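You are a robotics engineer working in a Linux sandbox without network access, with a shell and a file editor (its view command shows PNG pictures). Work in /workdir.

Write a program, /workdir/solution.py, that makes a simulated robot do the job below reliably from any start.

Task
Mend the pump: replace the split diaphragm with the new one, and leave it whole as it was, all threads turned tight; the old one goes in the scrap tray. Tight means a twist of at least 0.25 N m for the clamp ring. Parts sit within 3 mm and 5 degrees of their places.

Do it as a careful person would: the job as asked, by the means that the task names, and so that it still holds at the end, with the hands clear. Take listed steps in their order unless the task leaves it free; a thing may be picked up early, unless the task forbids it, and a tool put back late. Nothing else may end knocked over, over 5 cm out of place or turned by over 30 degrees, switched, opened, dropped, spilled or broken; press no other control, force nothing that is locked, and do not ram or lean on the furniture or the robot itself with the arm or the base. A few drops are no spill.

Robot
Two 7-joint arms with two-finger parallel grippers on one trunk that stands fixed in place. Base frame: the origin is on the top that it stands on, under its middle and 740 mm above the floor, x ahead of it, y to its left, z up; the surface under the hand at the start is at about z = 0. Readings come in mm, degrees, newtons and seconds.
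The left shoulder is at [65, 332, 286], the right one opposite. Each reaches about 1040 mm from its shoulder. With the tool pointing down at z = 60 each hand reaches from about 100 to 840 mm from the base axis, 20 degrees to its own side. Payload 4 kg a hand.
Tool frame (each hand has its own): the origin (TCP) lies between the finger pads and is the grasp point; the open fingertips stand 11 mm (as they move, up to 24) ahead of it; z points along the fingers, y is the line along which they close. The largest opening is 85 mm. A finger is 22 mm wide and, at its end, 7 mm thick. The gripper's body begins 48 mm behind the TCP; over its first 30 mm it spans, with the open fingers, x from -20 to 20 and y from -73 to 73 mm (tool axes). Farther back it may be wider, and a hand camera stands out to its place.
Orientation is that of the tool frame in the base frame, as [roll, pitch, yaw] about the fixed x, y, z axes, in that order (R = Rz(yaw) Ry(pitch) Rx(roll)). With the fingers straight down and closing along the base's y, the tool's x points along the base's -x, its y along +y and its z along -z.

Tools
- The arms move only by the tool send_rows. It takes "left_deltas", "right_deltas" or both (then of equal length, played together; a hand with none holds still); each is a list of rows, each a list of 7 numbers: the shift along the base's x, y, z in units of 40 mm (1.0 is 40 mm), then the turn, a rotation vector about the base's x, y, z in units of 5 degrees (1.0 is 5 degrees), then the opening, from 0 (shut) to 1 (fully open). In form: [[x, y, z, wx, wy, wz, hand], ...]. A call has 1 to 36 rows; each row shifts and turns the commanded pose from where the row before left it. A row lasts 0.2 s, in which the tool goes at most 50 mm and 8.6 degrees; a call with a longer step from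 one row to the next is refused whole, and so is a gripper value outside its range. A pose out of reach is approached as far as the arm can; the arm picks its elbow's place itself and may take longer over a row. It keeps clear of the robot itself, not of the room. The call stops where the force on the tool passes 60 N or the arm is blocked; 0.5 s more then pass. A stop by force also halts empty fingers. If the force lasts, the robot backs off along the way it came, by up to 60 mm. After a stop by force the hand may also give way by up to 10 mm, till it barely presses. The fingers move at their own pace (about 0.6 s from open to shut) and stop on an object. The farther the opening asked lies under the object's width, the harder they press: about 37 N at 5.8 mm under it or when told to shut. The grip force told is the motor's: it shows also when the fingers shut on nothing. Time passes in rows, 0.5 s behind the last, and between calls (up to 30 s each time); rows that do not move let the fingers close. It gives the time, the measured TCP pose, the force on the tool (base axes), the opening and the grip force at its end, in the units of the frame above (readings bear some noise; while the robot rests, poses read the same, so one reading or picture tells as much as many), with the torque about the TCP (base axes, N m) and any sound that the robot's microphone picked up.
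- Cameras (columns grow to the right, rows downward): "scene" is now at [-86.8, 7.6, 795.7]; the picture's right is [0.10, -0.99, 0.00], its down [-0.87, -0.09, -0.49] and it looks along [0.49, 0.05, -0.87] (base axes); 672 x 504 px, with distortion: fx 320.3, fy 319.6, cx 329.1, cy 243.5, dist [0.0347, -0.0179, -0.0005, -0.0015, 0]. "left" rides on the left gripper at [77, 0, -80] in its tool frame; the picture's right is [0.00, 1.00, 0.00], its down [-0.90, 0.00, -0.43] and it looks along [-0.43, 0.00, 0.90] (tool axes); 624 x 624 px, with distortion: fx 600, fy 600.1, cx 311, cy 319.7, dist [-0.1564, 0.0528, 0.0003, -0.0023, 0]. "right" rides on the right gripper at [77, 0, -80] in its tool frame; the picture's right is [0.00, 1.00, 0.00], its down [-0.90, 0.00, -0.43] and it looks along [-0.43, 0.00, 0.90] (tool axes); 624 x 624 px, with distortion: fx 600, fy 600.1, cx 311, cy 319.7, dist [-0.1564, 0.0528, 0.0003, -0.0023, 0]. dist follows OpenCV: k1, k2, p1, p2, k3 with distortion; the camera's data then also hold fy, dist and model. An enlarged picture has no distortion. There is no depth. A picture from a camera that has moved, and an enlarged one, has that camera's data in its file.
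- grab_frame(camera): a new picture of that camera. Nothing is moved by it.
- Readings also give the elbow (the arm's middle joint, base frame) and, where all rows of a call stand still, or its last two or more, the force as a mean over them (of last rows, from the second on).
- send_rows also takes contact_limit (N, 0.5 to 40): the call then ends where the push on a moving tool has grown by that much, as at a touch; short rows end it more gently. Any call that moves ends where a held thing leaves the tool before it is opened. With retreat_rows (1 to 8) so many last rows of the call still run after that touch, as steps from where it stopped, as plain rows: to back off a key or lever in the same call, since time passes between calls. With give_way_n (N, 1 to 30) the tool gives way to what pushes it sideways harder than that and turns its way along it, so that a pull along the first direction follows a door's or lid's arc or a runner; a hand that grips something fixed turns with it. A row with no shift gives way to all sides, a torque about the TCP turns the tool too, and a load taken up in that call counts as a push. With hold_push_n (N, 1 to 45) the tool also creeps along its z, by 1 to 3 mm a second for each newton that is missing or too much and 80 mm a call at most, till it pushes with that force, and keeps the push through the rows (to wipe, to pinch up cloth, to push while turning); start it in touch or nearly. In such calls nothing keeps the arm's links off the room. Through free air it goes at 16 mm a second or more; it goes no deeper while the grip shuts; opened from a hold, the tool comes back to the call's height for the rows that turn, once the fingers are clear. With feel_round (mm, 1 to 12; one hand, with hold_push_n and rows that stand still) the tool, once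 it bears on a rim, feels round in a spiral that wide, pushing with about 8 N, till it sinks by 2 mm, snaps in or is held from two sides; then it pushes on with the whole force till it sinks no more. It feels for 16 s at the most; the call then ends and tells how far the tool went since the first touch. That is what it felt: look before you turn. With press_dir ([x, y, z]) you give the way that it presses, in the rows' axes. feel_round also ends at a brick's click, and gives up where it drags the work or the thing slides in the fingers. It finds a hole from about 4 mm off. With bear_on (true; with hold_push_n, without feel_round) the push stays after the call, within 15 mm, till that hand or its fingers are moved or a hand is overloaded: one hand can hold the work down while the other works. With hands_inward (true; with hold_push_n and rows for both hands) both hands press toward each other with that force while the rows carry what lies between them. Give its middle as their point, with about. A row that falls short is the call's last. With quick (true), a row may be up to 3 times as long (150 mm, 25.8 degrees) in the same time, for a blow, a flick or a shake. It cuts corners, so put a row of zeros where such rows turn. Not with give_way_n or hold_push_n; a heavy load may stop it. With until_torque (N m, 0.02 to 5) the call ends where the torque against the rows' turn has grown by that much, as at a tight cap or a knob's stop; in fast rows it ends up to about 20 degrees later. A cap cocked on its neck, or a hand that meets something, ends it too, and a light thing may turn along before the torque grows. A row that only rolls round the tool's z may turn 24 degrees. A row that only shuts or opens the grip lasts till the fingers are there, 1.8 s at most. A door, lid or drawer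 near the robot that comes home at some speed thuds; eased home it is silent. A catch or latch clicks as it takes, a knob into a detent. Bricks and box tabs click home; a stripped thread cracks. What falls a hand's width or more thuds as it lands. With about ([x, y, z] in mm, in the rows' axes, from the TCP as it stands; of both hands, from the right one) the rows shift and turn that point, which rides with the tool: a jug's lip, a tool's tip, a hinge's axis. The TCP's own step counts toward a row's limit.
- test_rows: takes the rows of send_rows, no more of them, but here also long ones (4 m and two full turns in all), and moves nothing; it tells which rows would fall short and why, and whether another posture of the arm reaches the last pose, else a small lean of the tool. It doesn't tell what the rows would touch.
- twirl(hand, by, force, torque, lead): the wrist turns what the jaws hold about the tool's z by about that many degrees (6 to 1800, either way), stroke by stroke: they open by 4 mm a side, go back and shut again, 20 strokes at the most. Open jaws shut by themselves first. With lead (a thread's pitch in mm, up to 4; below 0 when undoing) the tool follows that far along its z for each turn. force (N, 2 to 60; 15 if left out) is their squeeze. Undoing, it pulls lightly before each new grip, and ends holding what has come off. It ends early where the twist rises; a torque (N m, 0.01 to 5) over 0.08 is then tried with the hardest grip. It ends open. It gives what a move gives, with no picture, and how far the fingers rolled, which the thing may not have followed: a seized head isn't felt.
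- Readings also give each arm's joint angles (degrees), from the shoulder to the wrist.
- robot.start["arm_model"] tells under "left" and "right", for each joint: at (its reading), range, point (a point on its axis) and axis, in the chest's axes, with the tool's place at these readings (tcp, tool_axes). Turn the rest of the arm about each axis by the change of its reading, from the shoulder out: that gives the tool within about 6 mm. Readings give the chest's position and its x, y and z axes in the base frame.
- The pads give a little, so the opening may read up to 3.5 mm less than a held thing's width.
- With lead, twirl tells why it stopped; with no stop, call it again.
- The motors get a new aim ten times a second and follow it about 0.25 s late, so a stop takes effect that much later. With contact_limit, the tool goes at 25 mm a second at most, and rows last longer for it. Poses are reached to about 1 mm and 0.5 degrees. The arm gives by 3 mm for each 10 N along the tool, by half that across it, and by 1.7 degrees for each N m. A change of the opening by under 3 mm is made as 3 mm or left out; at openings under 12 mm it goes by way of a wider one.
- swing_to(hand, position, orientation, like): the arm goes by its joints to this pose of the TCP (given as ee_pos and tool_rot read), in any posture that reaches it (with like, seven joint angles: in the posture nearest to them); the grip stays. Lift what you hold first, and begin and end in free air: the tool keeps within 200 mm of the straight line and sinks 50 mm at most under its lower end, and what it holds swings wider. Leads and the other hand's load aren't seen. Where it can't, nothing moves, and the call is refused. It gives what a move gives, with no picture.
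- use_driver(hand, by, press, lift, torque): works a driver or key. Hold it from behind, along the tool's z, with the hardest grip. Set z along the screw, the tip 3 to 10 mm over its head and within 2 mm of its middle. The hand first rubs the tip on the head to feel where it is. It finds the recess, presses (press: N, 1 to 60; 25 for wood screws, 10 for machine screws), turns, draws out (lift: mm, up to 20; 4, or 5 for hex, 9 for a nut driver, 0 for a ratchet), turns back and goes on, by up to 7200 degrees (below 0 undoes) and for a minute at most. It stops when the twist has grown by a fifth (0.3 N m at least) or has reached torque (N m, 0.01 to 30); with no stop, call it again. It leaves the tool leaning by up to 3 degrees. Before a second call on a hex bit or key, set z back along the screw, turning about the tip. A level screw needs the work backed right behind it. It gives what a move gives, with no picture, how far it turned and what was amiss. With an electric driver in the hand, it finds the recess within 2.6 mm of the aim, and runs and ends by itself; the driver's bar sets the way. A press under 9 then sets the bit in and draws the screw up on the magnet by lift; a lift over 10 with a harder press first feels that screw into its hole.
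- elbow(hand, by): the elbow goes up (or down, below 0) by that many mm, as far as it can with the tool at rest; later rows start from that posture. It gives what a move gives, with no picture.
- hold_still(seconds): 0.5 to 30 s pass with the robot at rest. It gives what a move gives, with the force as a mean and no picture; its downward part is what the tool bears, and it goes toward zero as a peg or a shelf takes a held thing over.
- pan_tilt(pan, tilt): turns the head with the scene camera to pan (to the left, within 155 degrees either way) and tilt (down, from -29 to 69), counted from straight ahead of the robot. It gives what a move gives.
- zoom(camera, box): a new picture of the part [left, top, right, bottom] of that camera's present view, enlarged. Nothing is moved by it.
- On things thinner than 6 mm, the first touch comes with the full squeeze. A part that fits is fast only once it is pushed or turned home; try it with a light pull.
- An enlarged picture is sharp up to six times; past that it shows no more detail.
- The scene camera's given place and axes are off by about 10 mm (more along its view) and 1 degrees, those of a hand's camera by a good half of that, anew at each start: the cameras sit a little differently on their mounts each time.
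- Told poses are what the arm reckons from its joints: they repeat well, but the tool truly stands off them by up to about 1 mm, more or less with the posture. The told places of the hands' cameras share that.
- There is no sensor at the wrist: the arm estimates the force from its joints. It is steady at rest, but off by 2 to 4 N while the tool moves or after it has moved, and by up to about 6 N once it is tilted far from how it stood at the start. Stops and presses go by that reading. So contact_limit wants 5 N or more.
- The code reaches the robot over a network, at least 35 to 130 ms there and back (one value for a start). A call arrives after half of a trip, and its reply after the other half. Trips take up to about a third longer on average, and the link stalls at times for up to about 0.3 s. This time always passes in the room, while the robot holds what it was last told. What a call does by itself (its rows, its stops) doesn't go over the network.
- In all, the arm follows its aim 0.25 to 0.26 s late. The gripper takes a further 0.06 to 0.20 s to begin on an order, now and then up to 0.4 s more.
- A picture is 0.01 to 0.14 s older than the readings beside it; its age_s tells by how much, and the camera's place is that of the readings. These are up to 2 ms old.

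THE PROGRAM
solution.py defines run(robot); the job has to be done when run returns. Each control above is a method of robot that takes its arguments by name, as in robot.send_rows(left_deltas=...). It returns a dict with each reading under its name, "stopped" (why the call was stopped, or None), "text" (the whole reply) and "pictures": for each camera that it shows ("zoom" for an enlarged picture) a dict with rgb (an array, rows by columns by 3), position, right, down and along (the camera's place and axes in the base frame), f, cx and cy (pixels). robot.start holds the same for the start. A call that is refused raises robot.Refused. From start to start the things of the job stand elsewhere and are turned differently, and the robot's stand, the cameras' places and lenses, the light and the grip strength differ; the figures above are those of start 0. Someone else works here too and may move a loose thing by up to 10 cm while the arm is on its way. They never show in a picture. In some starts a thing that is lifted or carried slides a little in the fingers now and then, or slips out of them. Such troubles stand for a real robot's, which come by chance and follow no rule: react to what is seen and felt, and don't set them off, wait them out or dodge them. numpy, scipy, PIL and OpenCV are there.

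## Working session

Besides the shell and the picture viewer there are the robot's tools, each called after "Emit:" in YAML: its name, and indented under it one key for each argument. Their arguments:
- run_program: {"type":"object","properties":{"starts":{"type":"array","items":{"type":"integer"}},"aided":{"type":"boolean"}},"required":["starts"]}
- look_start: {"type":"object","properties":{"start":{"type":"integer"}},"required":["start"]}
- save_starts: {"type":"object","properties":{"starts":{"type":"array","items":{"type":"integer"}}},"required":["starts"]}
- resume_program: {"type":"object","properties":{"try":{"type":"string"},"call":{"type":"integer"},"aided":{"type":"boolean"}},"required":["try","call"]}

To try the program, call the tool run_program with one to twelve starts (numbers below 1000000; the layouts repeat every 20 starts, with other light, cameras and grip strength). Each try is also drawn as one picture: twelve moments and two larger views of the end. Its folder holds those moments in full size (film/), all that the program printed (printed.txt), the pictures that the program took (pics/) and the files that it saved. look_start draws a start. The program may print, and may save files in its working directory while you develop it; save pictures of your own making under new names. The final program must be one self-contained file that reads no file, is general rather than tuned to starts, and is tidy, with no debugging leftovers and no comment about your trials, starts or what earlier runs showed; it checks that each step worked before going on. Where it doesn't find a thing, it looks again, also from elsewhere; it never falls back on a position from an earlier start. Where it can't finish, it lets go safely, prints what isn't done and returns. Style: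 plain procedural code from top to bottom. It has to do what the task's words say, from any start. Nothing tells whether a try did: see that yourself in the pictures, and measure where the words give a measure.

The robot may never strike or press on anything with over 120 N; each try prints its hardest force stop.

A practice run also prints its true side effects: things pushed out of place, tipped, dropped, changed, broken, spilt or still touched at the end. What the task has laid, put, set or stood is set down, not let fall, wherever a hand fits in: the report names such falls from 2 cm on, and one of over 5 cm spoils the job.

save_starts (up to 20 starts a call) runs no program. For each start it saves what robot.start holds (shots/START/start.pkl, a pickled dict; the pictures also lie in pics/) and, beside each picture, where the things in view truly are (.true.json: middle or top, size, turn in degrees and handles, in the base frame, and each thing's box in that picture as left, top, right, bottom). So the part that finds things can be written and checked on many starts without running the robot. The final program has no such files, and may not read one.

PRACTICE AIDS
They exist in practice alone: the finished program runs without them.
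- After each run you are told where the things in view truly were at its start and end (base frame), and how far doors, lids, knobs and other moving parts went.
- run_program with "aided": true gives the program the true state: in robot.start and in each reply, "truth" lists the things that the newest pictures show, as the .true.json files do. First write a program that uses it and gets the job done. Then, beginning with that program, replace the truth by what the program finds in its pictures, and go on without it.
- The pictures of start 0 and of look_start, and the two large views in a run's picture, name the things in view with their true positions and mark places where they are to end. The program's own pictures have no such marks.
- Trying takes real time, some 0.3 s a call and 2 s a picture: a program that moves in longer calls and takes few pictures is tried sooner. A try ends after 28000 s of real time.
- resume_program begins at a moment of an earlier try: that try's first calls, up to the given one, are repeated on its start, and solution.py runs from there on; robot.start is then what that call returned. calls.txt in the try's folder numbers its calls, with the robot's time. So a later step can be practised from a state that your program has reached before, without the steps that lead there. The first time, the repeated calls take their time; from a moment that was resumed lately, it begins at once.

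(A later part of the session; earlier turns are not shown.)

```bash
cd /workdir; ls runs/045_start1014 runs/045_start1014/pics | head -100; cat runs/045_start1014/calls.txt | awk '{printf "%s:%s:%s ", $1,$2,$4} END {print ""}' | sed 's/send_rows/S/g; s/test_rows/t/g; s/grab_frame/G/g'; cat verify.py; cat mont.py
```

```text
runs/045_start1014:
calls.txt
film
film.png
pics
printed.txt
solution.py

runs/045_start1014/pics:
000_left.json
000_left.png
000_right.json
000_right.png
000_scene.json
000_scene.png
009_right.json
009_right.png
013_right.json
013_right.png
016_right.json
016_right.png
020_right.json
020_right.png
023_right.json
023_right.png
027_right.json
027_right.png
031_right.json
031_right.png
039_right.json
039_right.png
098_right.json
098_right.png
102_right.json
102_right.png
120_right.json
120_right.png
124_right.json
124_right.png
142_right.json
142_right.png
146_right.json
146_right.png
159_right.json
159_right.png
163_right.json
163_right.png
169_right.json
169_right.png
173_right.json
173_right.png
185_right.json
185_right.png
197_right.json
197_right.png
201_right.json
201_right.png
205_right.json
205_right.png
214_right.json
214_right.png
224_right.json
224_right.png
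228_right.json
228_right.png
236_right.json
236_right.png
246_right.json
246_right.png
250_right.json
250_right.png
259_right.json
259_right.png
268_right.json
268_right.png
272_right.json
272_right.png
281_right.json
281_right.png
291_right.json
291_right.png
295_right.json
295_right.png
344_right.json
344_right.png
348_right.json
348_right.png
1:0.3:t 2:7.5:S 3:8.3:S 4:13.7:swing_to 5:13.8:t 6:17.6:S 7:17.7:G 8:17.9:t 9:21.5:S 10:21.6:G 11:21.9:t 12:25.5:S 13:25.6:G 14:25.8:t 15:29.4:S 16:29.5:G 17:29.7:t 18:33.4:S 19:33.5:G 20:33.7:t 21:36.9:S 22:37.0:G 23:37.2:t 24:43.7:S 25:43.9:G 26:45.0:t 27:46.6:S 28:52.1:swing_to 29:52.2:t 30:60.0:S 31:60.1:G 32:60.4:t 33:61.4:S 34:63.8:S 35:65.2:S 36:66.6:S 37:67.4:S 38:74.0:S 39:75.3:S 40:76.2:S 41:77.8:S 42:84.6:S 43:86.0:S 44:92.6:S 45:93.9:S 46:94.8:S 47:96.0:S 48:102.8:S 49:104.0:S 50:110.6:S 51:111.8:S 52:112.7:S 53:113.9:S 54:120.7:S 55:122.3:S 56:128.9:S 57:130.2:S 58:131.0:S 59:132.4:S 60:139.2:S 61:140.6:S 62:147.2:S 63:148.6:S 64:151.2:S 65:151.5:t 66:151.6:t 67:157.2:S 68:160.5:S 69:161.9:S 70:163.1:S 71:164.3:S 72:164.5:t 73:166.5:S 74:171.8:swing_to 75:171.9:t 76:177.9:S 77:178.0:G 78:178.2:t 79:178.4:t 80:182.0:S 81:182.1:G 82:182.5:t 83:183.5:S 84:185.9:S 85:187.3:S 86:188.9:S 87:189.2:t 88:189.3:t 89:193.3:S 90:196.4:S 91:197.9:S 92:199.1:S 93:200.5:S 94:200.6:t 95:200.8:t 96:202.4:S 97:202.5:G 98:202.8:t 99:202.9:t 100:205.6:S 101:205.7:G 102:206.0:t 103:207.0:S 104:209.4:S 105:210.6:S 106:212.2:S 107:212.4:t 108:212.5:t 109:215.7:S 110:218.8:S 111:220.0:S 112:221.2:S 113:222.6:S 114:222.8:t 115:222.9:t 116:224.6:S 117:224.7:G 118:224.9:t 119:225.1:t 120:227.9:S 121:228.0:G 122:228.2:t 123:229.7:S 124:232.3:S 125:233.7:S 126:235.2:S 127:235.3:t 128:235.5:t 129:238.8:S 130:239.0:t 131:239.1:t 132:241.2:S 133:241.2:G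 134:241.4:t 135:241.6:t 136:243.7:S 137:243.9:G 138:245.7:S 139:245.8:t 140:246.0:t 141:248.0:S 142:248.1:G 143:248.3:t 144:248.4:t 145:251.6:S 146:251.7:G 147:252.0:t 148:252.1:t 149:254.7:S 150:255.7:S 151:258.1:S 152:259.5:S 153:260.9:S 154:261.1:t 155:261.2:t 156:263.6:S 157:263.8:G 158:264.3:t 159:264.4:t 160:267.2:S 161:270.6:S 162:272.0:S 163:273.2:S 164:275.1:S 165:275.2:t 166:275.4:t 167:277.0:S 168:277.1:G 169:277.4:t 170:277.5:t 171:283.3:S 172:283.4:G 173:283.7:t 174:283.8:t 175:286.2:S 176:286.4:G 177:286.6:t 178:287.6:S 179:290.0:S 180:291.4:S 181:292.8:S 182:292.9:t 183:296.2:S 184:296.3:G 185:297.6:S 186:300.2:S 187:301.4:S 188:302.7:S 189:304.4:S 190:304.6:t 191:304.7:t 192:306.3:S 193:306.4:G 194:306.6:t 195:306.8:t 196:309.6:S 197:309.7:G 198:310.1:t 199:311.1:S 200:313.5:S 201:314.9:S 202:316.3:S 203:316.4:t 204:319.4:S 205:319.5:G 206:320.9:S 207:324.0:S 208:325.3:S 209:326.5:S 210:327.9:S 211:328.1:t 212:328.2:t 213:329.8:S 214:329.9:G 215:330.2:t 216:330.3:t 217:332.9:S 218:333.0:G 219:333.4:t 220:334.4:S 221:336.8:S 222:338.2:S 223:339.6:S 224:339.8:t 225:344.0:S 226:344.1:G 227:345.5:S 228:348.4:S 229:349.9:S 230:351.1:S 231:352.3:S 232:352.4:t 233:352.6:t 234:354.2:S 235:354.3:G 236:354.7:t 237:354.8:t 238:358.4:S 239:358.5:G 240:358.8:t 241:359.8:S 242:362.2:S 243:363.8:S 244:365.2:S 245:365.4:t 246:370.8:S 247:370.9:G 248:372.2:S 249:378.5:S 250:379.9:S 251:381.1:S 252:382.4:S 253:382.5:t 254:382.6:t 255:387.5:S 256:387.6:G 257:387.9:t 258:388.0:t 259:391.6:S 260:391.7:G 261:392.1:t 262:398.1:S 263:401.1:S 264:402.1:S 265:402.9:S 266:404.3:S 267:411.5:S 268:413.1:S 269:419.8:S 270:421.0:S 271:427.8:S 272:429.4:S 273:436.0:S 274:437.4:S 275:444.2:S 276:445.4:S 277:452.1:S 278:453.5:S 279:465.1:S 280:466.3:S 281:472.9:S 282:474.3:S 283:478.2:S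 284:479.1:S 285:479.9:S 286:480.7:S 287:481.5:S 288:488.3:S 289:489.2:S 290:490.0:S 291:490.8:S 292:491.6:S 293:492.4:S 294:493.2:S 295:494.8:S 296:495.6:S 297:496.4:S 298:498.6:S 299:499.8:S 300:499.9:t 301:500.1:t 302:504.5:S 303:505.5:S 304:505.6:G 305:505.9:t 306:506.0:t 307:509.6:S 308:509.7:G 309:511.0:S 310:512.2:S 311:513.0:S 
# independent look at the hidden parts: pictures of the pump's mouth, rectified on the level of the block's top
import sys,glob,json,re,cv2,numpy as np
PUMP={0:(320,100),1:(403,-233),2:(332,-233),3:(270,-150),4:(220,-500),5:(332,-163),6:(481,509),7:(438,-269),8:(270,-150),9:(270,-150),10:(270,50),11:(220,-100),
      12:(220,0),13:(368,-198),14:(270,-150),15:(368,-269),16:(438,-269),17:(270,-150),18:(332,-163),19:(220,-100)}
def rect(f,p,z):
    j=json.load(open(f[:-3]+'json')); im=cv2.imread(f); A=np.array([j['right'],j['down'],j['along']]); c=np.array(j['position'])
    if not 130<np.linalg.norm(c-[*p,z])<200: return None
    g=(np.arange(160)-79.5)*0.4; X,Y=np.meshgrid(g,-g)
    P=(np.stack([X+p[0],Y+p[1],0*X+z],-1)-c)@A.T
    px,_=cv2.projectPoints(P.reshape(-1,3),np.zeros(3),np.zeros(3),np.array([[j['f'],0,j['cx']],[0,j['fy'],j['cy']],[0,0,1]]),np.array(j['dist'],float))
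    px=px.reshape(160,160,2).astype(np.float32)
    if px[80,80].min()<40 or px[80,80].max()>580: return None
    return cv2.remap(im,px[...,0],px[...,1],cv2.INTER_LINEAR)
def spots(im):
    g=cv2.cvtColor(im,cv2.COLOR_BGR2GRAY); ref=np.percentile(g[50:110,50:110],70)
    for th in (0.45,0.35,0.55,0.28):
        n,l,s,c=cv2.connectedComponentsWithStats((g<th*ref).astype(np.uint8))
        round_=(s[:,4]>90)&(s[:,4]<420)&(s[:,4]>0.65*s[:,2]*s[:,3])
        c=(c[round_]-79.5)*[0.4,-0.4]; c=c[np.linalg.norm(c,axis=1)<26]
        if len(c)==5:
            d=c-c.mean(0); return np.degrees(np.angle(np.exp(5j*np.arctan2(d[:,1],d[:,0])).sum()))/5, np.linalg.norm(d,axis=1).mean()
rows=[]
for run in sys.argv[1:]:
    s=int(run.split('start')[1]); p=PUMP[s%20]; blocks=[]; news=[]
    for f in sorted(glob.glob(run+'/pics/*t.png'))[2:]:
        im=rect(f,p,115)
        if im is None: continue
        sp=spots(im)
        if sp and abs(sp[1]-10.5)<1.6: blocks.append((f,im,sp))
        im=rect(f,p,108)
        if im is None: continue
        b,g,r=im[70:90,70:90].reshape(-1,3).mean(0)
        if r>1.4*g and g>1.4*b: news.append((f,im))
    if len(blocks)<2 or not news: print(s,'MISSING',len(blocks),len(news)); continue
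    new=[n for n in news if n[0]<blocks[-1][0]][-1]
    print(s,'block turn after - before %.1f deg'%((blocks[-1][2][0]-blocks[0][2][0]+36)%72-36),'spot radius %.2f -> %.2f'%(blocks[0][2][1],blocks[-1][2][1]),'pics',*[x[0].split('/')[-1][:3] for x in (blocks[0],new,blocks[-1])])
    t=np.hstack([blocks[0][1],new[1],blocks[-1][1]]); t=cv2.resize(t,None,fx=0.8,fy=0.8,interpolation=cv2.INTER_AREA); cv2.putText(t,str(s),(2,12),0,0.45,(0,255,255),1); rows.append(np.pad(t,((2,2),(4,4),(0,0))))
while len(rows)%3: rows.append(0*rows[0])
cv2.imwrite('v/a.png',np.vstack([np.hstack(rows[i:i+3]) for i in range(0,len(rows),3)]))
import sys,cv2,numpy as np,os
out=sys.argv[1]; cols=int(sys.argv[2]); size=int(sys.argv[3]); fs=sys.argv[4:]
ims=[]
for f in fs:
    im=cv2.imread(f); s=size/max(im.shape[:2]); im=cv2.resize(im,None,fx=s,fy=s,interpolation=cv2.INTER_AREA if s<1 else cv2.INTER_CUBIC)
    c=np.zeros((size,size,3),np.uint8); c[:im.shape[0],:im.shape[1]]=im[:size,:size]
    cv2.putText(c,os.path.basename(f)[:-4],(4,16),0,0.5,(0,255,255),1); ims.append(c)
while len(ims)%cols: ims.append(np.zeros_like(ims[0]))
cv2.imwrite(out,np.vstack([np.hstack(ims[i:i+cols]) for i in range(0,len(ims),cols)]))
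```

View /workdir/runs/045_start1014/film.png

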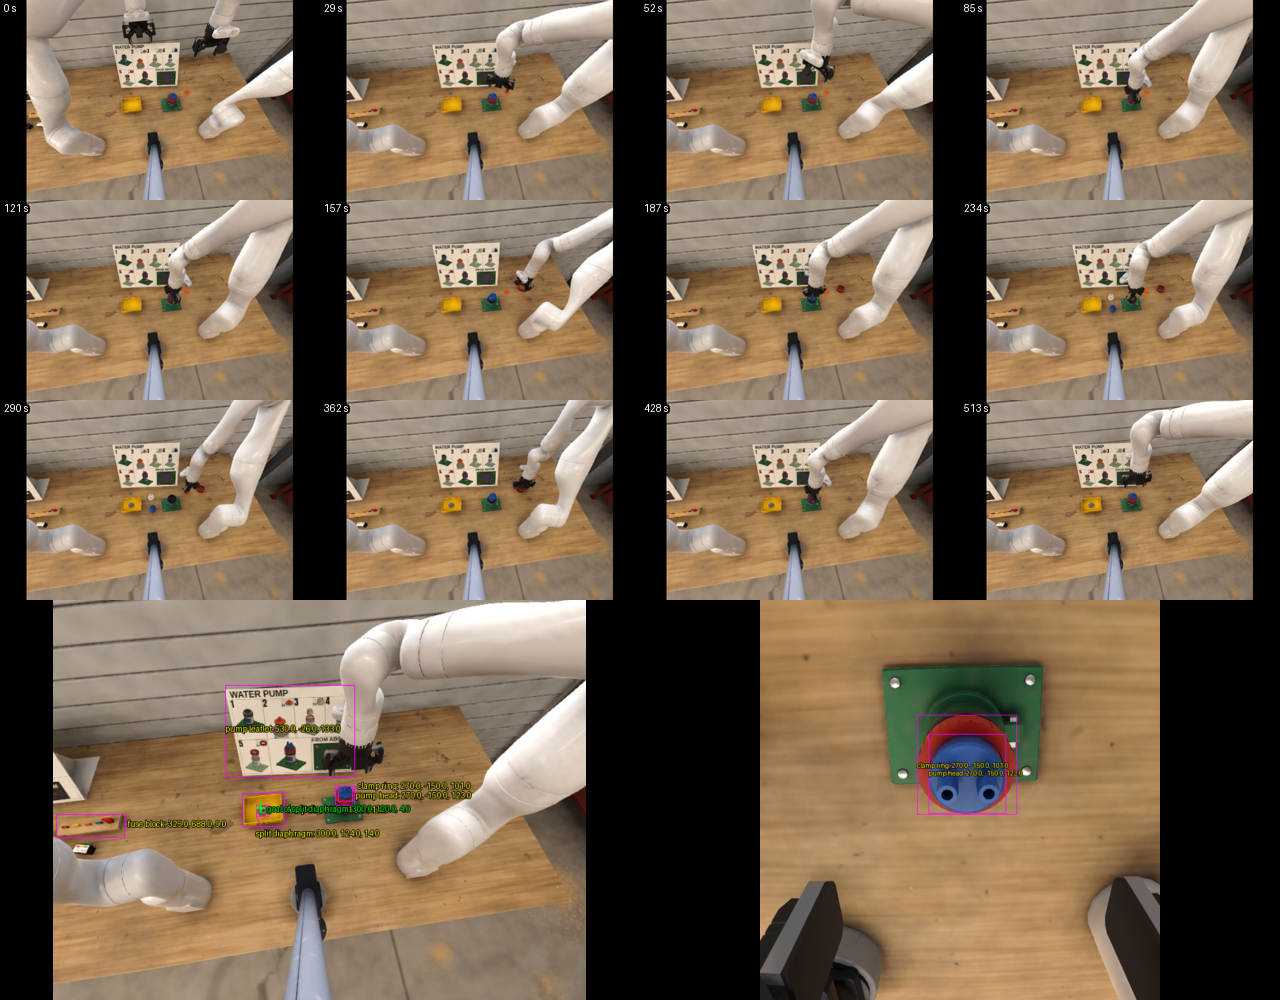

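```bash
cd /workdir; p=runs/045_start1014/pics; python3 mont.py v/a.png 4 380 $p/142_right.png $p/146_right.png $p/159_right.png $p/163_right.png $p/169_right.png $p/173_right.png $p/185_right.png $p/197_right.png; for n in 142 146 159 163 169 173 185 197; do python3 -c "
import json;j=json.load(open('$p/${n}_right.json'));print($n,[round(x) for x in j['position']],[round(x,2) for x in j['along']])"; done; cat src/d_move.py
```

```text
142 [390, 38, 168] [-0.28, -0.33, -0.9]
146 [324, -96, 255] [-0.3, -0.31, -0.9]
159 [323, 178, 329] [-0.19, -0.39, -0.9]
163 [334, 186, 219] [-0.19, -0.38, -0.9]
169 [324, 178, 329] [-0.19, -0.39, -0.9]
173 [356, 155, 166] [-0.36, -0.24, -0.9]
185 [365, 162, 219] [-0.36, -0.24, -0.9]
197 [334, 189, 171] [-0.19, -0.38, -0.9]
# ---------------------------------------------------------------- the arm's reach and the room

def tool_turn(pose):
    pose = np.asarray(pose)
    return Rotation.from_euler('ZYX', np.stack([pose[..., 3], pose[..., 4], np.full(pose.shape[:-1], 180)], -1), degrees=True)


def drawn_back(pose, by):
    """The pose moved back along the fingers."""
    return np.r_[pose[:3] - tool_turn(pose).apply([0, 0, by]), pose[3:]]


def raised(pose, by):
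    return pose + [0, 0, by, 0, 0]


def bearing(place):
    """The direction of a place from the shoulder; the hand's twist is its heading less this."""
    return angle_of((np.asarray(place)[..., :2] - SHOULDERS[arm['side']][:2]).T)


def wrist_of(poses):
    """The wrist, counted from the shoulder."""
    return poses[..., :3] - tool_turn(poses).apply([0, 0, WRIST_LENGTH]) - SHOULDERS[arm['side']]


def joint_angles(pose):
    """The right arm's angles at the pose, with the elbow in the upright plane through shoulder and wrist."""
    wrist = wrist_of(pose)
    span = np.linalg.norm(wrist)
    elbow = np.arccos((span ** 2 - UPPER_ARM ** 2 - FOREARM ** 2) / (2 * UPPER_ARM * FOREARM))
    shoulder = np.arccos(wrist[2] / span) - np.arcsin(FOREARM / span * np.sin(elbow))
    forearm = about_z(angle_of(wrist)) * Rotation.from_euler('y', shoulder + elbow)
    across, _, along = (forearm.inv() * tool_turn(pose)).as_matrix().T
    roll, bend = angle_of(along), np.degrees(np.arccos(along[2]))
    twist = angle_of(Rotation.from_euler('ZY', [roll, bend], degrees=True).inv().apply(-across) * [1, -1, 1])
    return np.array([angle_of(wrist), np.degrees(shoulder), 0, np.degrees(elbow), roll, bend, twist])


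def reachable(pose):
    wrist, twist = wrist_of(pose), pose[3] - bearing(pose)
    if not (REACH[0] <= np.linalg.norm(wrist) <= REACH[1] and np.linalg.norm(wrist[:2]) > 205 and abs(twist) <= MOST_TWIST):
        return False
    roll, bend, last = joint_angles(pose)[4:]
    return abs(roll) < 100 and min(20, abs(pose[4])) < bend < 110 and abs(twist + wrap(last - twist)) < MOST_TWIST + 10


def posts(skip):
    """What stands on the bench, as upright cylinders [x, y, radius, top]."""
    found = [[*world['pump'], radius, top] for radius, top in ((55, 28), (40, 50), (28, 100))]
    if SELF not in skip:
        found += [[0, 0, 75, 900]] + [[*shoulder[:2], 65, 200] for shoulder in SHOULDERS.values()]
        found += [[*place, 90, 900] for place in world.get('parked', [])]
    if 'yaw' in world:
        plate = about_z(world['yaw']).apply([(x, y, 0) for x in (-50, -25, 0, 25, 50) for y in (-35, 35)])
        found += [[*(world['pump'] + point[:2]), 19, 10] for point in plate]
    for name, part in parts.items():
        if name in skip or name == arm.get('held') or part.get('lost'):
            continue
        if name == TRAY:
            rim = [(x, y, 0) for x in np.linspace(-60, 60, 9) for y in np.linspace(-45, 45, 7) if abs(x) == 60 or abs(y) == 45]
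            found += [[*point[:2], 8, PARTS[TRAY]['height']] for point in part['turn'].apply(rim) + part['foot']]
        else:
            points = points_of(name, part['foot'], part['turn'])
            middle = middle_of(name, part['foot'], part['turn'])
            found.append([*middle[:2], distance(points, middle).max(), points[:, 2].max()])
    return np.array(found)


def room_at(points, skip=()):
    """How far points are at least from everything but the bench's top."""
    things = posts(skip)
    room = np.maximum(distance(points[..., None, :], things) - things[:, 2], points[..., 2:] - things[:, 3]).min(-1)
    if WALL not in skip:
        normals, limits = world['wall']
        room = np.minimum(room, (limits - points[..., :2] @ normals).min(-1) - 20)
    if world['leaflet'] is not None:
        offset = points[..., :2] - world['leaflet'][:2]
        across, back, up = offset @ unit(world['leaflet'][2]), offset @ unit(world['leaflet'][2] + 90), points[..., 2]
        before_face = up * np.sin(LEAFLET_LEAN) - back * np.cos(LEAFLET_LEAN)
        outside = np.max([abs(across) - LEAFLET_HALF_WIDTH, before_face, back - LEAFLET_DEPTH, up - LEAFLET_TOP], 0)
        room = np.minimum(room, outside - 15)
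    return room


def hand_room(poses, opening, skip=()):
    """The least room round the hand and its load, taken as balls, at each pose."""
    side = opening / 2
    balls = [(0, 0, -65, 30), (77, 0, -85, 24), (0, 0, -130, 55), (55, 0, -150, 45), (0, 0, -220, 55), (0, 0, -310, 60)]
    for sign in (-1, 1):
        balls += [(0, sign * (side + 3), 12, 13), (0, sign * (side + 12), -20, 18), (0, sign * (side / 2 + 28), -58, 26)]
    if arm.get('held'):
        balls.append((*middle_of(arm['held'], arm['load_foot'], arm['load_turn']), PARTS[arm['held']]['radius'] + 6))
    balls = np.array(balls, float)
    poses = np.atleast_2d(poses)
    points = poses[:, None, :3] + np.einsum('pij,bj->pbi', tool_turn(poses).as_matrix(), balls[:, :3])
    return (room_at(points, skip) - balls[:, 3]).min(1)


# ---------------------------------------------------------------- moving

def reading(name):
    return np.array(arm['reply'][arm['side'] + '_' + name], float)


def measured_turn():
    return Rotation.from_euler('xyz', reading('tool_rot'), degrees=True)


def measured_pose(heading_near):
    along, closing = measured_turn().as_matrix().T[[2, 1]]
    heading = heading_near + wrap(angle_of(closing) + 90 - heading_near)
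    return np.r_[reading('ee_pos'), heading, np.degrees(np.arctan2(-along[:2] @ unit(heading), -along[2]))]


def reset_aim(heading_near):
    arm.update(aim=measured_pose(heading_near), turn=measured_turn())


def take_arm(side, reply):
    """Make this the arm that the moves go to."""
    arm.update(side=side, reply=reply, held=None, mount=np.zeros(6), failed_grips=[])
    twist = reading('joint angles')[6] * (1 if side == 'right' else -1)
    arm['opening'] = min(85, float(reading('finger_gap')))
    reset_aim(bearing(reading('ee_pos')) + twist)


def rows_through(poses):
    """The rows that lead from the first pose, where the hand is, through the others."""
    turns = [arm['turn']] + list(tool_turn(poses[1:]))
    rows = [[*(poses[k + 1, :3] - poses[k, :3]) / 40, *(turns[k + 1] * turns[k].inv()).as_rotvec(degrees=True) / 5,
             arm['opening'] / 85] for k in range(len(poses) - 1)]
    return {arm['side'] + '_deltas': np.array(rows).tolist()}


def follow(robot, corners, step=40, turn_step=8, **options):
    """Go through the poses in straight lines. Returns why the arm stopped early, or None."""
    path = [arm['aim']]
    if (arm['turn'].inv() * tool_turn(arm['aim'])).magnitude() > np.radians(0.4):
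        path.append(arm['aim'])
    for corner in corners:
        change = corner - path[-1]
        count = max(1, np.linalg.norm(change[:3]) / step, np.linalg.norm(change[3:]) / turn_step)
        path += list(np.linspace(path[-1], corner, int(np.ceil(count)) + 1)[1:])
    for first in range(0, len(path) - 1, 36):
        stretch = np.round(path[first:first + 37], 1)  # the robot rounds each row's pose like this
        arm['reply'] = robot.send_rows(**rows_through(stretch), **options)
        stopped = arm['reply']['stopped']
        if not stopped and np.linalg.norm(reading('ee_pos') - stretch[-1, :3]) > 15:
            stopped = 'fell short'
        if stopped:
            passed = np.linspace(stretch[:-1], stretch[1:], 40).reshape(-1, 5)
            arm['aim'] = min(passed, key=lambda pose: np.linalg.norm(pose[:3] - reading('ee_pos'))
                             + abs(wrap(pose[3] - angle_of(measured_turn().apply([0, 1, 0])) - 90)))
        else:
            arm['aim'] = stretch[-1]
        arm['turn'] = tool_turn(arm['aim'])
        if stopped:
            if np.linalg.norm(reading('ee_pos') - arm['aim'][:3]) > 4:
                reset_aim(arm['aim'][3])
            return stopped
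    return None


def untwist_arm(robot):
    """Bring the elbow into the upright plane through shoulder and hand, far from the joints' ends."""
    pose = np.r_[arm['aim'][:2], max(arm['aim'][2], 330), arm['aim'][3], 0]
    twist = np.clip(pose[3] - bearing(pose), -135, 135)
    pose[3] = bearing(pose) + twist
    if abs(reading('joint angles')[2]) < 30 or np.linalg.norm(wrist_of(pose)) > REACH[1]:
        return
    follow(robot, [np.r_[pose[:3], arm['aim'][3], 0]])
    like = joint_angles(pose) * (1 if arm['side'] == 'right' else np.array([-1, 1, -1, 1, -1, 1, -1]))
    try:
        arm['reply'] = robot.swing_to(hand=arm['side'], position=pose[:3].tolist(), like=like.tolist(),
                                      orientation=tool_turn(pose).as_euler('xyz', degrees=True).tolist())
    except robot.Refused:
        return
    reset_aim(pose[3])


def set_opening(robot, opening):
    arm['opening'] = float(np.clip(opening, 0, 85))
    follow(robot, [arm['aim']] * 2)


def level_route(start, goal, height):
    """Poses from over the start to over the goal that bend round the shoulder where they must."""
    route = np.linspace(start, goal, int(distance(start, goal) / 35 + np.linalg.norm(goal[3:] - start[3:]) / 7.5) + 2)
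    route[:, 2] = height
    twists = np.linspace(start[3] - bearing(start), goal[3] - bearing(goal), len(route))
    wrists = wrist_of(route)
    out = np.linalg.norm(wrists[:, :2], axis=1)
    farthest = np.sqrt(np.maximum((REACH[1] + 10) ** 2 - wrists[:, 2] ** 2, 300 ** 2))
    allowed = np.clip(out, min(REACH[0], out[0], out[-1]), farthest)
    route[:, :2] += wrists[:, :2] * (allowed / out - 1)[:, None]
    route[:, 3] = bearing(route) + twists
    return route


def lowest_route(stops, least_height, skip):
    """Room and poses of the lowest level route by the stops that has room to spare, else of the roomiest.

    Climbing does not help against the wall.
    """
    best = (-np.inf, None)
    for height in max(stops[0][2], stops[-1][2], least_height) + np.arange(0, 300, 15):
        route = np.vstack([level_route(a, b, height) for a, b in zip(stops, stops[1:])])
        room = hand_room(route, reading('finger_gap'), [*skip, WALL]).min()
        if room > min(best[0] + 1, 10):
            best = (room, route)
        if room > 10:
            break
    return min(hand_room(best[1], reading('finger_gap'), skip).min(), 10), best[1]


def find_route(robot, goal, least_height=0):
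    """A free route that the arm can follow: straight, else with the hand upright, else by way of the pump; or None.

    How near it may pass the robot's own body is left to the robot, if there is no wider way.
    """
    start = arm['aim']
    if arm['held'] and abs(goal[4] - start[4]) > 15:
        least_height = max(least_height, 80)
    twist = (start[3] - bearing(start) + goal[3] - bearing(goal)) / 2
    over_pump = np.r_[world['pump'], 0, bearing(world['pump']) + twist, 0]
    upright = [start * [1, 1, 1, 1, 0], goal * [1, 1, 1, 1, 0]]
    least_room = min(hand_room([raised(start, 300), raised(goal, 300)], 85, [SELF]).min(), 0) - 5
    for skip in ([], [SELF]):
        options = [lowest_route([start, *stops, goal], least_height, skip) for stops in ([], upright, [upright[0], over_pump, upright[1]])]
        for room, route in sorted(options, key=lambda option: -option[0]):
            poses = np.vstack([start, route[np.linspace(0, len(route) - 1, min(len(route), 35)).astype(int)], goal])
            if room > least_room and 'fall short' not in robot.test_rows(**rows_through(poses))['text']:
                return route
        if min(room for room, _ in options) > least_room:
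            break
    return None


def travel(robot, goal, least_height=0):
    """Go to the pose through free air, as low as is clear. Returns whether the hand got there, with its load."""
    route = find_route(robot, goal, least_height)
    if route is None:
        return False
    stopped = follow(robot, [route[0], *route, route[-1], goal], step=30 if arm['held'] else 40)
    askew = np.degrees((measured_turn().inv() * tool_turn(goal)).magnitude())
    if not stopped and (np.linalg.norm(reading('ee_pos') - goal[:3]) > 1.5 or askew > 0.8):
        reset_aim(goal[3])
        stopped = follow(robot, [goal])
    return (not arm['held'] or still_held()) and not stopped


def still_held():
    """Whether the fingers still stand at the load's width; if not, note where it was lost."""
    name = arm['held']
    if name and reading('finger_gap') < arm['gap'] - 4:
        foot, turn = load_pose()
        parts[name] = dict(foot=foot * [1, 1, 0], turn=about_z(spin_of(turn)), lost=True)
        arm['held'] = None
    return arm['held'] is not None


def load_pose():
    """Foot and turn of what the hand holds."""
    return reading('ee_pos') + measured_turn().apply(arm['load_foot']), measured_turn() * arm['load_turn']


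def note_load(foot, turn):
    arm.update(load_foot=measured_turn().inv().apply(foot - reading('ee_pos')), load_turn=measured_turn().inv() * turn)


def look(robot):
    """A view from the working hand's camera, with the pixels that its fingers cover."""
    view = mounted(make_view(robot.grab_frame(camera=arm['side'])['pictures'][arm['side']]), arm['mount'])
    gap = reading('finger_gap')
    tip = np.interp(gap, [20, 42, 58, 85], [24.5, 22.6, 19.8, 12])
    fingers = np.zeros(view['light'].shape, np.uint8)
    inner = gap / 2 - 0.5 if gap > 15 else 0  # a narrow slot between them is too dark to be of use
    for sign in (-1, 1):
        corners = [(x, sign * y, z) for x in (-12, 12)
                   for y, z in ((inner, tip), (gap / 2 + 9, tip), (inner, -25), (gap / 2 + 32, -25))]
        pixels = project(view, reading('ee_pos') + measured_turn().apply(corners))
        cv2.fillConvexPoly(fingers, cv2.convexHull(pixels.astype(np.int32)), 1)
    return dict(view, fingers=fingers > 0, masks={name: mask & (fingers == 0) for name, mask in view['masks'].items()})


def look_around(robot, camera='scene'):
    return make_view(robot.grab_frame(camera=camera)['pictures'][camera])
```

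View /workdir/v/a.png

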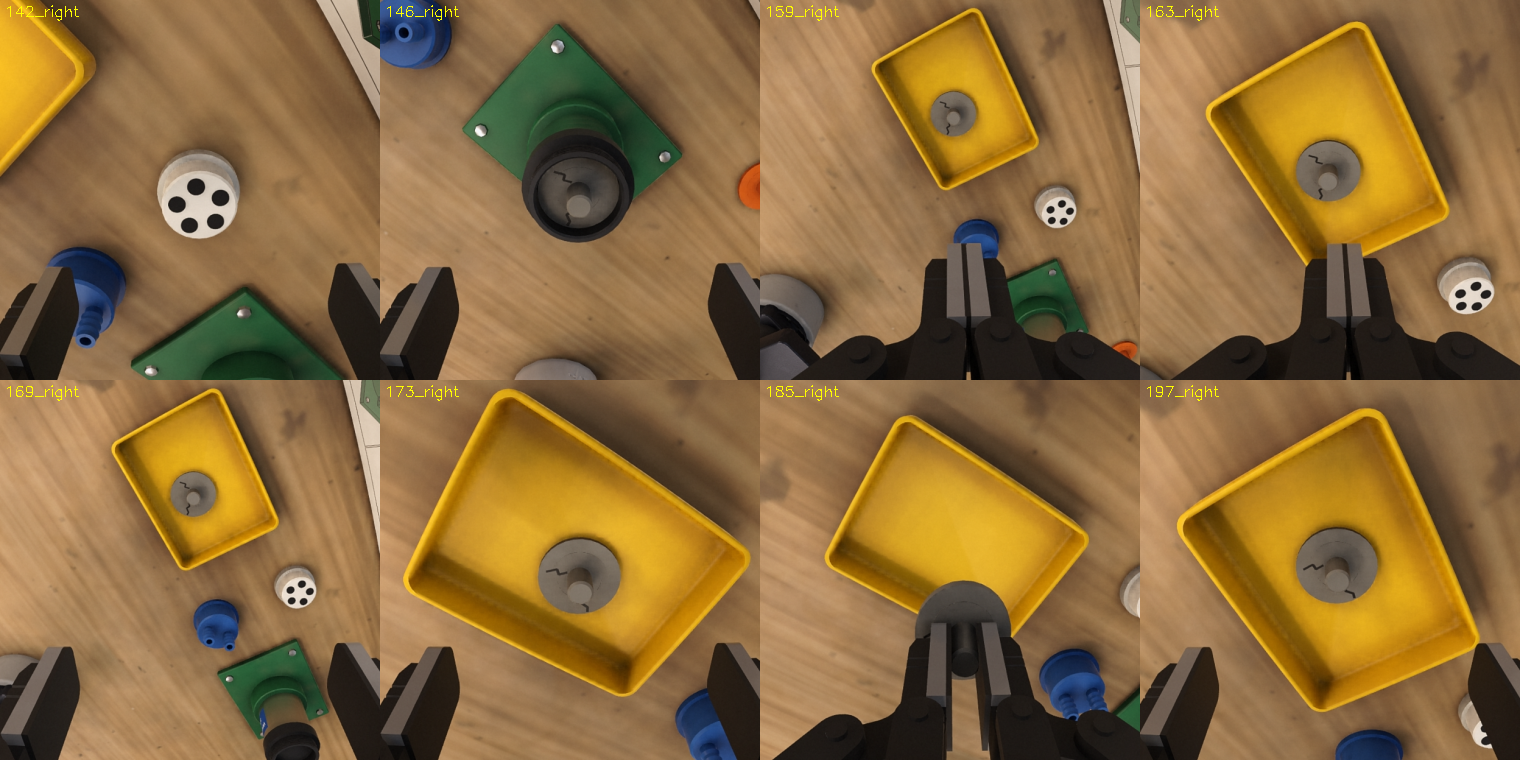

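```bash
cd /workdir; ls runs/045_start1021/pics/*t.png | wc -l; python3 mont.py v/a.png 9 200 $(ls runs/045_start1021/pics/*t.png | tail -n +10); python3 mont.py v/b.png 9 200 $(ls runs/044_start1005/pics/*t.png | tail -n +10); python3 mont.py v/c.png 9 200 $(ls runs/044_start1002/pics/*t.png | tail -n +10); cat src/z_dev.py; cat build.sh
```

```text
38


# ======== DEV ========
import pickle as _pk, time as _tm, traceback as _tb
np.set_printoptions(precision=1, suppress=True, linewidth=200)
_SEED = 7; _PDROP = 0; _KINDS = ['pump', 'pump', 'carry']
_LOG = []; _T = {}; _FITS = []
_F = open('dev.txt', 'w'); _print = print
def print(*a, **k):
    _print(*a, file=_F, flush=True)
    if not str(a[0]).startswith(('[', '   !', 'dev')): _print(*a)
class _Proxy:
    def __init__(s, r): s.r = r; s.start = r.start; s.Refused = r.Refused; s.n = 0; s.calls = 0; s.eat(r.start)
    def eat(s, rep):
        t = rep.get('truth') or []
        t = t if isinstance(t, list) else t['things']
        for o in t: _T[o['name']] = o
        _T['_now'] = [o['name'] for o in t]
        return t
    def __getattr__(s, k):
        def f(**kw):
            try: rep = getattr(s.r, k)(**kw)
            except s.Refused as e: print('   !refused', k, str(e)[:300]); raise
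            s.calls += 1; _T['_call'] = s.calls
            if k == 'test_rows':
                if 'fall short' in rep['text']: print('[test]', rep['text'][rep['text'].find('('):][:100])
                return rep
            if rep.get('pictures'):
                t = s.eat(rep)
                for c, p in rep['pictures'].items():
                    _LOG.append(dict(cam=c, pic={a: b for a, b in p.items() if a != 'rgb'}, png=cv2.imencode('.png', p['rgb'])[1], truth=t, call=s.calls,
                        stack=[x.name for x in _tb.extract_stack()[-6:-1]], arm={a: (b if a != 'reply' else {x: y for x, y in b.items() if x not in ('pictures', 'arm_model')}) for a, b in arm.items()},
                        parts={a: {x: y for x, y in b.items() if x != 'view'} for a, b in parts.items()}, world={a: b for a, b in world.items() if a not in ('bench', 'margins')}))
            ex = [l[:150] for l in rep['text'].split('\n') if l.startswith(('heard', 'out of', 'row ')) or 'reach' in l]
            if ex: print('   !', s.calls, k, ex)
            if rep.get('stopped') and (not (kw.get('contact_limit') or kw.get('until_torque')) or 'left the' in rep['stopped'] or 'slip' in rep['stopped']): print('   !stop', s.calls, rep['stopped'][:200])
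            return rep
        return f
def _cmp(name, foot, turn):
    o = _T.get(name)
    if name not in _T['_now']: return ''
    per = PARTS[name]['period']
    return f" | err {middle_of(name, foot, turn) - o['centre']} spin {wrap(spin_of(turn) - o['yaw'], per) if per else 0:.1f} T tilt {o['tilt']} z {o['foot_top_z'][0]} yaw {o['yaw']}"
def _wrap(fn, say):
    g = globals()
    if fn not in g: return
    old = g[fn]
    def new(*a, **k):
        r = old(*a, **k)
        try:
            t = say(r, *a, **k)
            if t: print(f"[{_T.get('_call')}|{len(_LOG)-1}] {fn}", t)
        except Exception as e: print('dev', fn, repr(e))
        return r
    g[fn] = new
_wrap('solve_mount', lambda r, s: f"n={len(s)} bolts={[len(x['bolts']) for x in s]} {np.array2string(r[0], precision=2)} err {r[1]:.2f}" + (f" truth {_T[HEAD]['centre']} {_T[HEAD]['yaw']}" if HEAD in _T else ''))
_wrap('park', lambda r, rb: f"{arm['side']} {arm['aim']} j {reading('joint angles')}")
_wrap('untwist_arm', lambda r, rb: f"{arm['side']} {arm['aim']} j {reading('joint angles')}")
_wrap('locate', lambda r, rb, n, *a, **k: f"{n} {parts[n]['foot']} tilt {tilt_of(parts[n]['turn']):.0f} fit {parts[n].get('outline', -1):.2f} m{parts[n].get('marks', -1):.1f}" + _cmp(n, parts[n]['foot'], parts[n]['turn']))
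_wrap('grasp', lambda r, rb, n, *a, **k: f"{n} {r} aim {arm['aim']} gap {reading('finger_gap')} {reading('grasp_force')}")
_wrap('check_load', lambda r, rb, *a, **k: f"{arm['held']} {r} {arm['load_foot']} tilt {tilt_of(load_pose()[1]):.1f} fits {[(round(float(f['outline']), 2), round(float(f['marks']), 1), round(float(tilt_of(f['turn'])), 1)) for f in _FITS[-2:]]} {_FITS[-1]['foot'] - _FITS[-2]['foot']}" + (_cmp(arm['held'], *load_pose()) if arm['held'] else ''))
_wrap('lower', lambda r, rb, *a, **k: f"{arm['held']} {r} foot {load_pose()[0] - np.r_[world['pump'], 0]} F {reading('ft_force')} at {reading('ee_pos')[:2] - arm['aim'][:2]}")
_wrap('turn_ring', lambda r, rb, *a, **k: f"{a[0]:.0f} {(r or '')[:17]} aim {arm['aim'][2:4]} M {reading('moment')[2]} F {reading('ft_force')} j7 {reading('joint angles')[6]}")
_wrap('look_closely', lambda r, rb, n: None if r else f'{n} FAILED')
_wrap('fit_part', lambda r, *a, **k: _FITS.append(r))
_wrap('look_from_all_sides', lambda r, rb, n: f"{n} {r} fits {[(round(float(f['outline']), 2), round(float(f['marks']), 1), round(float(tilt_of(f['turn'])))) for f in _FITS[-6:]]}")
_wrap('set_down', lambda r, rb, p, l: f"{r} pose {p} j {reading('joint angles')} model {joint_angles(p)}")
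_wrap('close_on', lambda r, rb, w, *a: None if r and not (a and a[0] > 0.5) else f"{r} {w} gap {arm['gap']} {reading('grasp_force')}")
_wrap('travel', lambda r, rb, g, *a, **k: None if r else f"False {g} from {arm['aim']}")
_DROP = {}
_pick = pick_up
def pick_up(robot, name):
    ok = _pick(robot, name)
    _DROP.setdefault(('n', name), 0); _DROP['n', name] += 1
    if ok and _DROP.get(name) == _DROP['n', name]:
        rng = _DROP['rng']; kind = rng.choice(_KINDS)
        if kind == 'carry':
            _DROP['armed'] = name
            return ok
        if kind == 'tip':
            spots = free_spots(); rng.shuffle(spots)
            lean = -rng.uniform(75, 115)
            cands = [np.r_[s[:2], 75, bearing(s) + w, l] for l in (lean, -85, -70) for s in spots for w in rng.permutation([-90, 90, -60, 60, -120, 120])]
            pose = next((p for p in cands if reachable(p) and hand_room(p, 60)[0] > 15 and find_route(robot, p, 110) is not None), None)
        elif kind == 'pump':
            pose = np.r_[world['pump'] + rng.uniform(5, 60) * unit(rng.uniform(0, 360)), PARTS[name]['entry'] + 14 + PARTS[name]['hold'], bearing(world['pump']) + rng.uniform(-120, 120), 0]
        if pose is not None and travel(robot, pose, 110):
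            o = arm['opening']; set_opening(robot, arm['gap'] + 14); follow(robot, [arm['aim']] * 4); set_opening(robot, o)
            print('[dev drop]', name, kind, pose, still_held())
            if kind == 'tip': travel(robot, np.r_[arm['aim'][:2], max(arm['aim'][2], 150), arm['aim'][3], 0])
        else: print('[dev nodrop]', name, pose)
        return arm['held'] is not None
    return ok
class _Dropper:
    def __init__(s, r): s.r = r; s.start = r.start; s.Refused = r.Refused
    def __getattr__(s, k): return getattr(s.r, k)
    def send_rows(s, **kw):
        key = arm['side'] + '_deltas'; rows = kw[key]
        if not (_DROP.get('armed') and _DROP['armed'] == arm.get('held') and len(kw) == 1 and np.abs(np.array(rows)[:, :2]).sum() > 1.5): return s.r.send_rows(**kw)
        name = _DROP.pop('armed'); k = int(_DROP['rng'].integers(0, max(1, len(rows) - 4))); o = rows[0][6]
        rows = [list(r) for r in rows[:k + 4]]
        for r in rows[k:]: r[6] = min(1, (arm['gap'] + 12) / 85)
        s.r.send_rows(**{key: rows}); rep = s.r.send_rows(**{key: [[0] * 6 + [o]] * 2})
        print('[dev drop]', name, 'carry', k, rep[arm['side'] + '_ee_pos'][2], distance(rep[arm['side'] + '_ee_pos'], world['pump']))
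        return dict(rep, stopped='the held thing left the tool')
_run = run
def run(robot):
    p = _Proxy(robot); t0 = _tm.time()
    rng = _DROP['rng'] = np.random.default_rng(_SEED + int(abs(sum(robot.start['left_ee_pos']) + sum(robot.start['right_ee_pos'])) * 10))
    for n in (RING, HEAD, BLOCK, OLD, NEW):
        if rng.random() < _PDROP: _DROP[n] = 1 if n in (OLD, NEW) else int(rng.integers(1, 3))
    try: _run(_Dropper(p))
    except Exception: print(_tb.format_exc()[-900:])
    finally:
        _pk.dump(_LOG, open('log.pkl', 'wb')); print('calls', p.calls, 'pics', len(_LOG), 'clock', arm.get('reply', {}).get('clock'), 'real', round(_tm.time() - t0))
#!/bin/sh
# usage: build.sh job_file [dev]
cd /workdir/src && cat a_head.py b_see.py c_fit.py d_move.py e_survey.py "$@" > ../solution.py && python3 -m py_compile ../solution.py && wc -l ../solution.py
```

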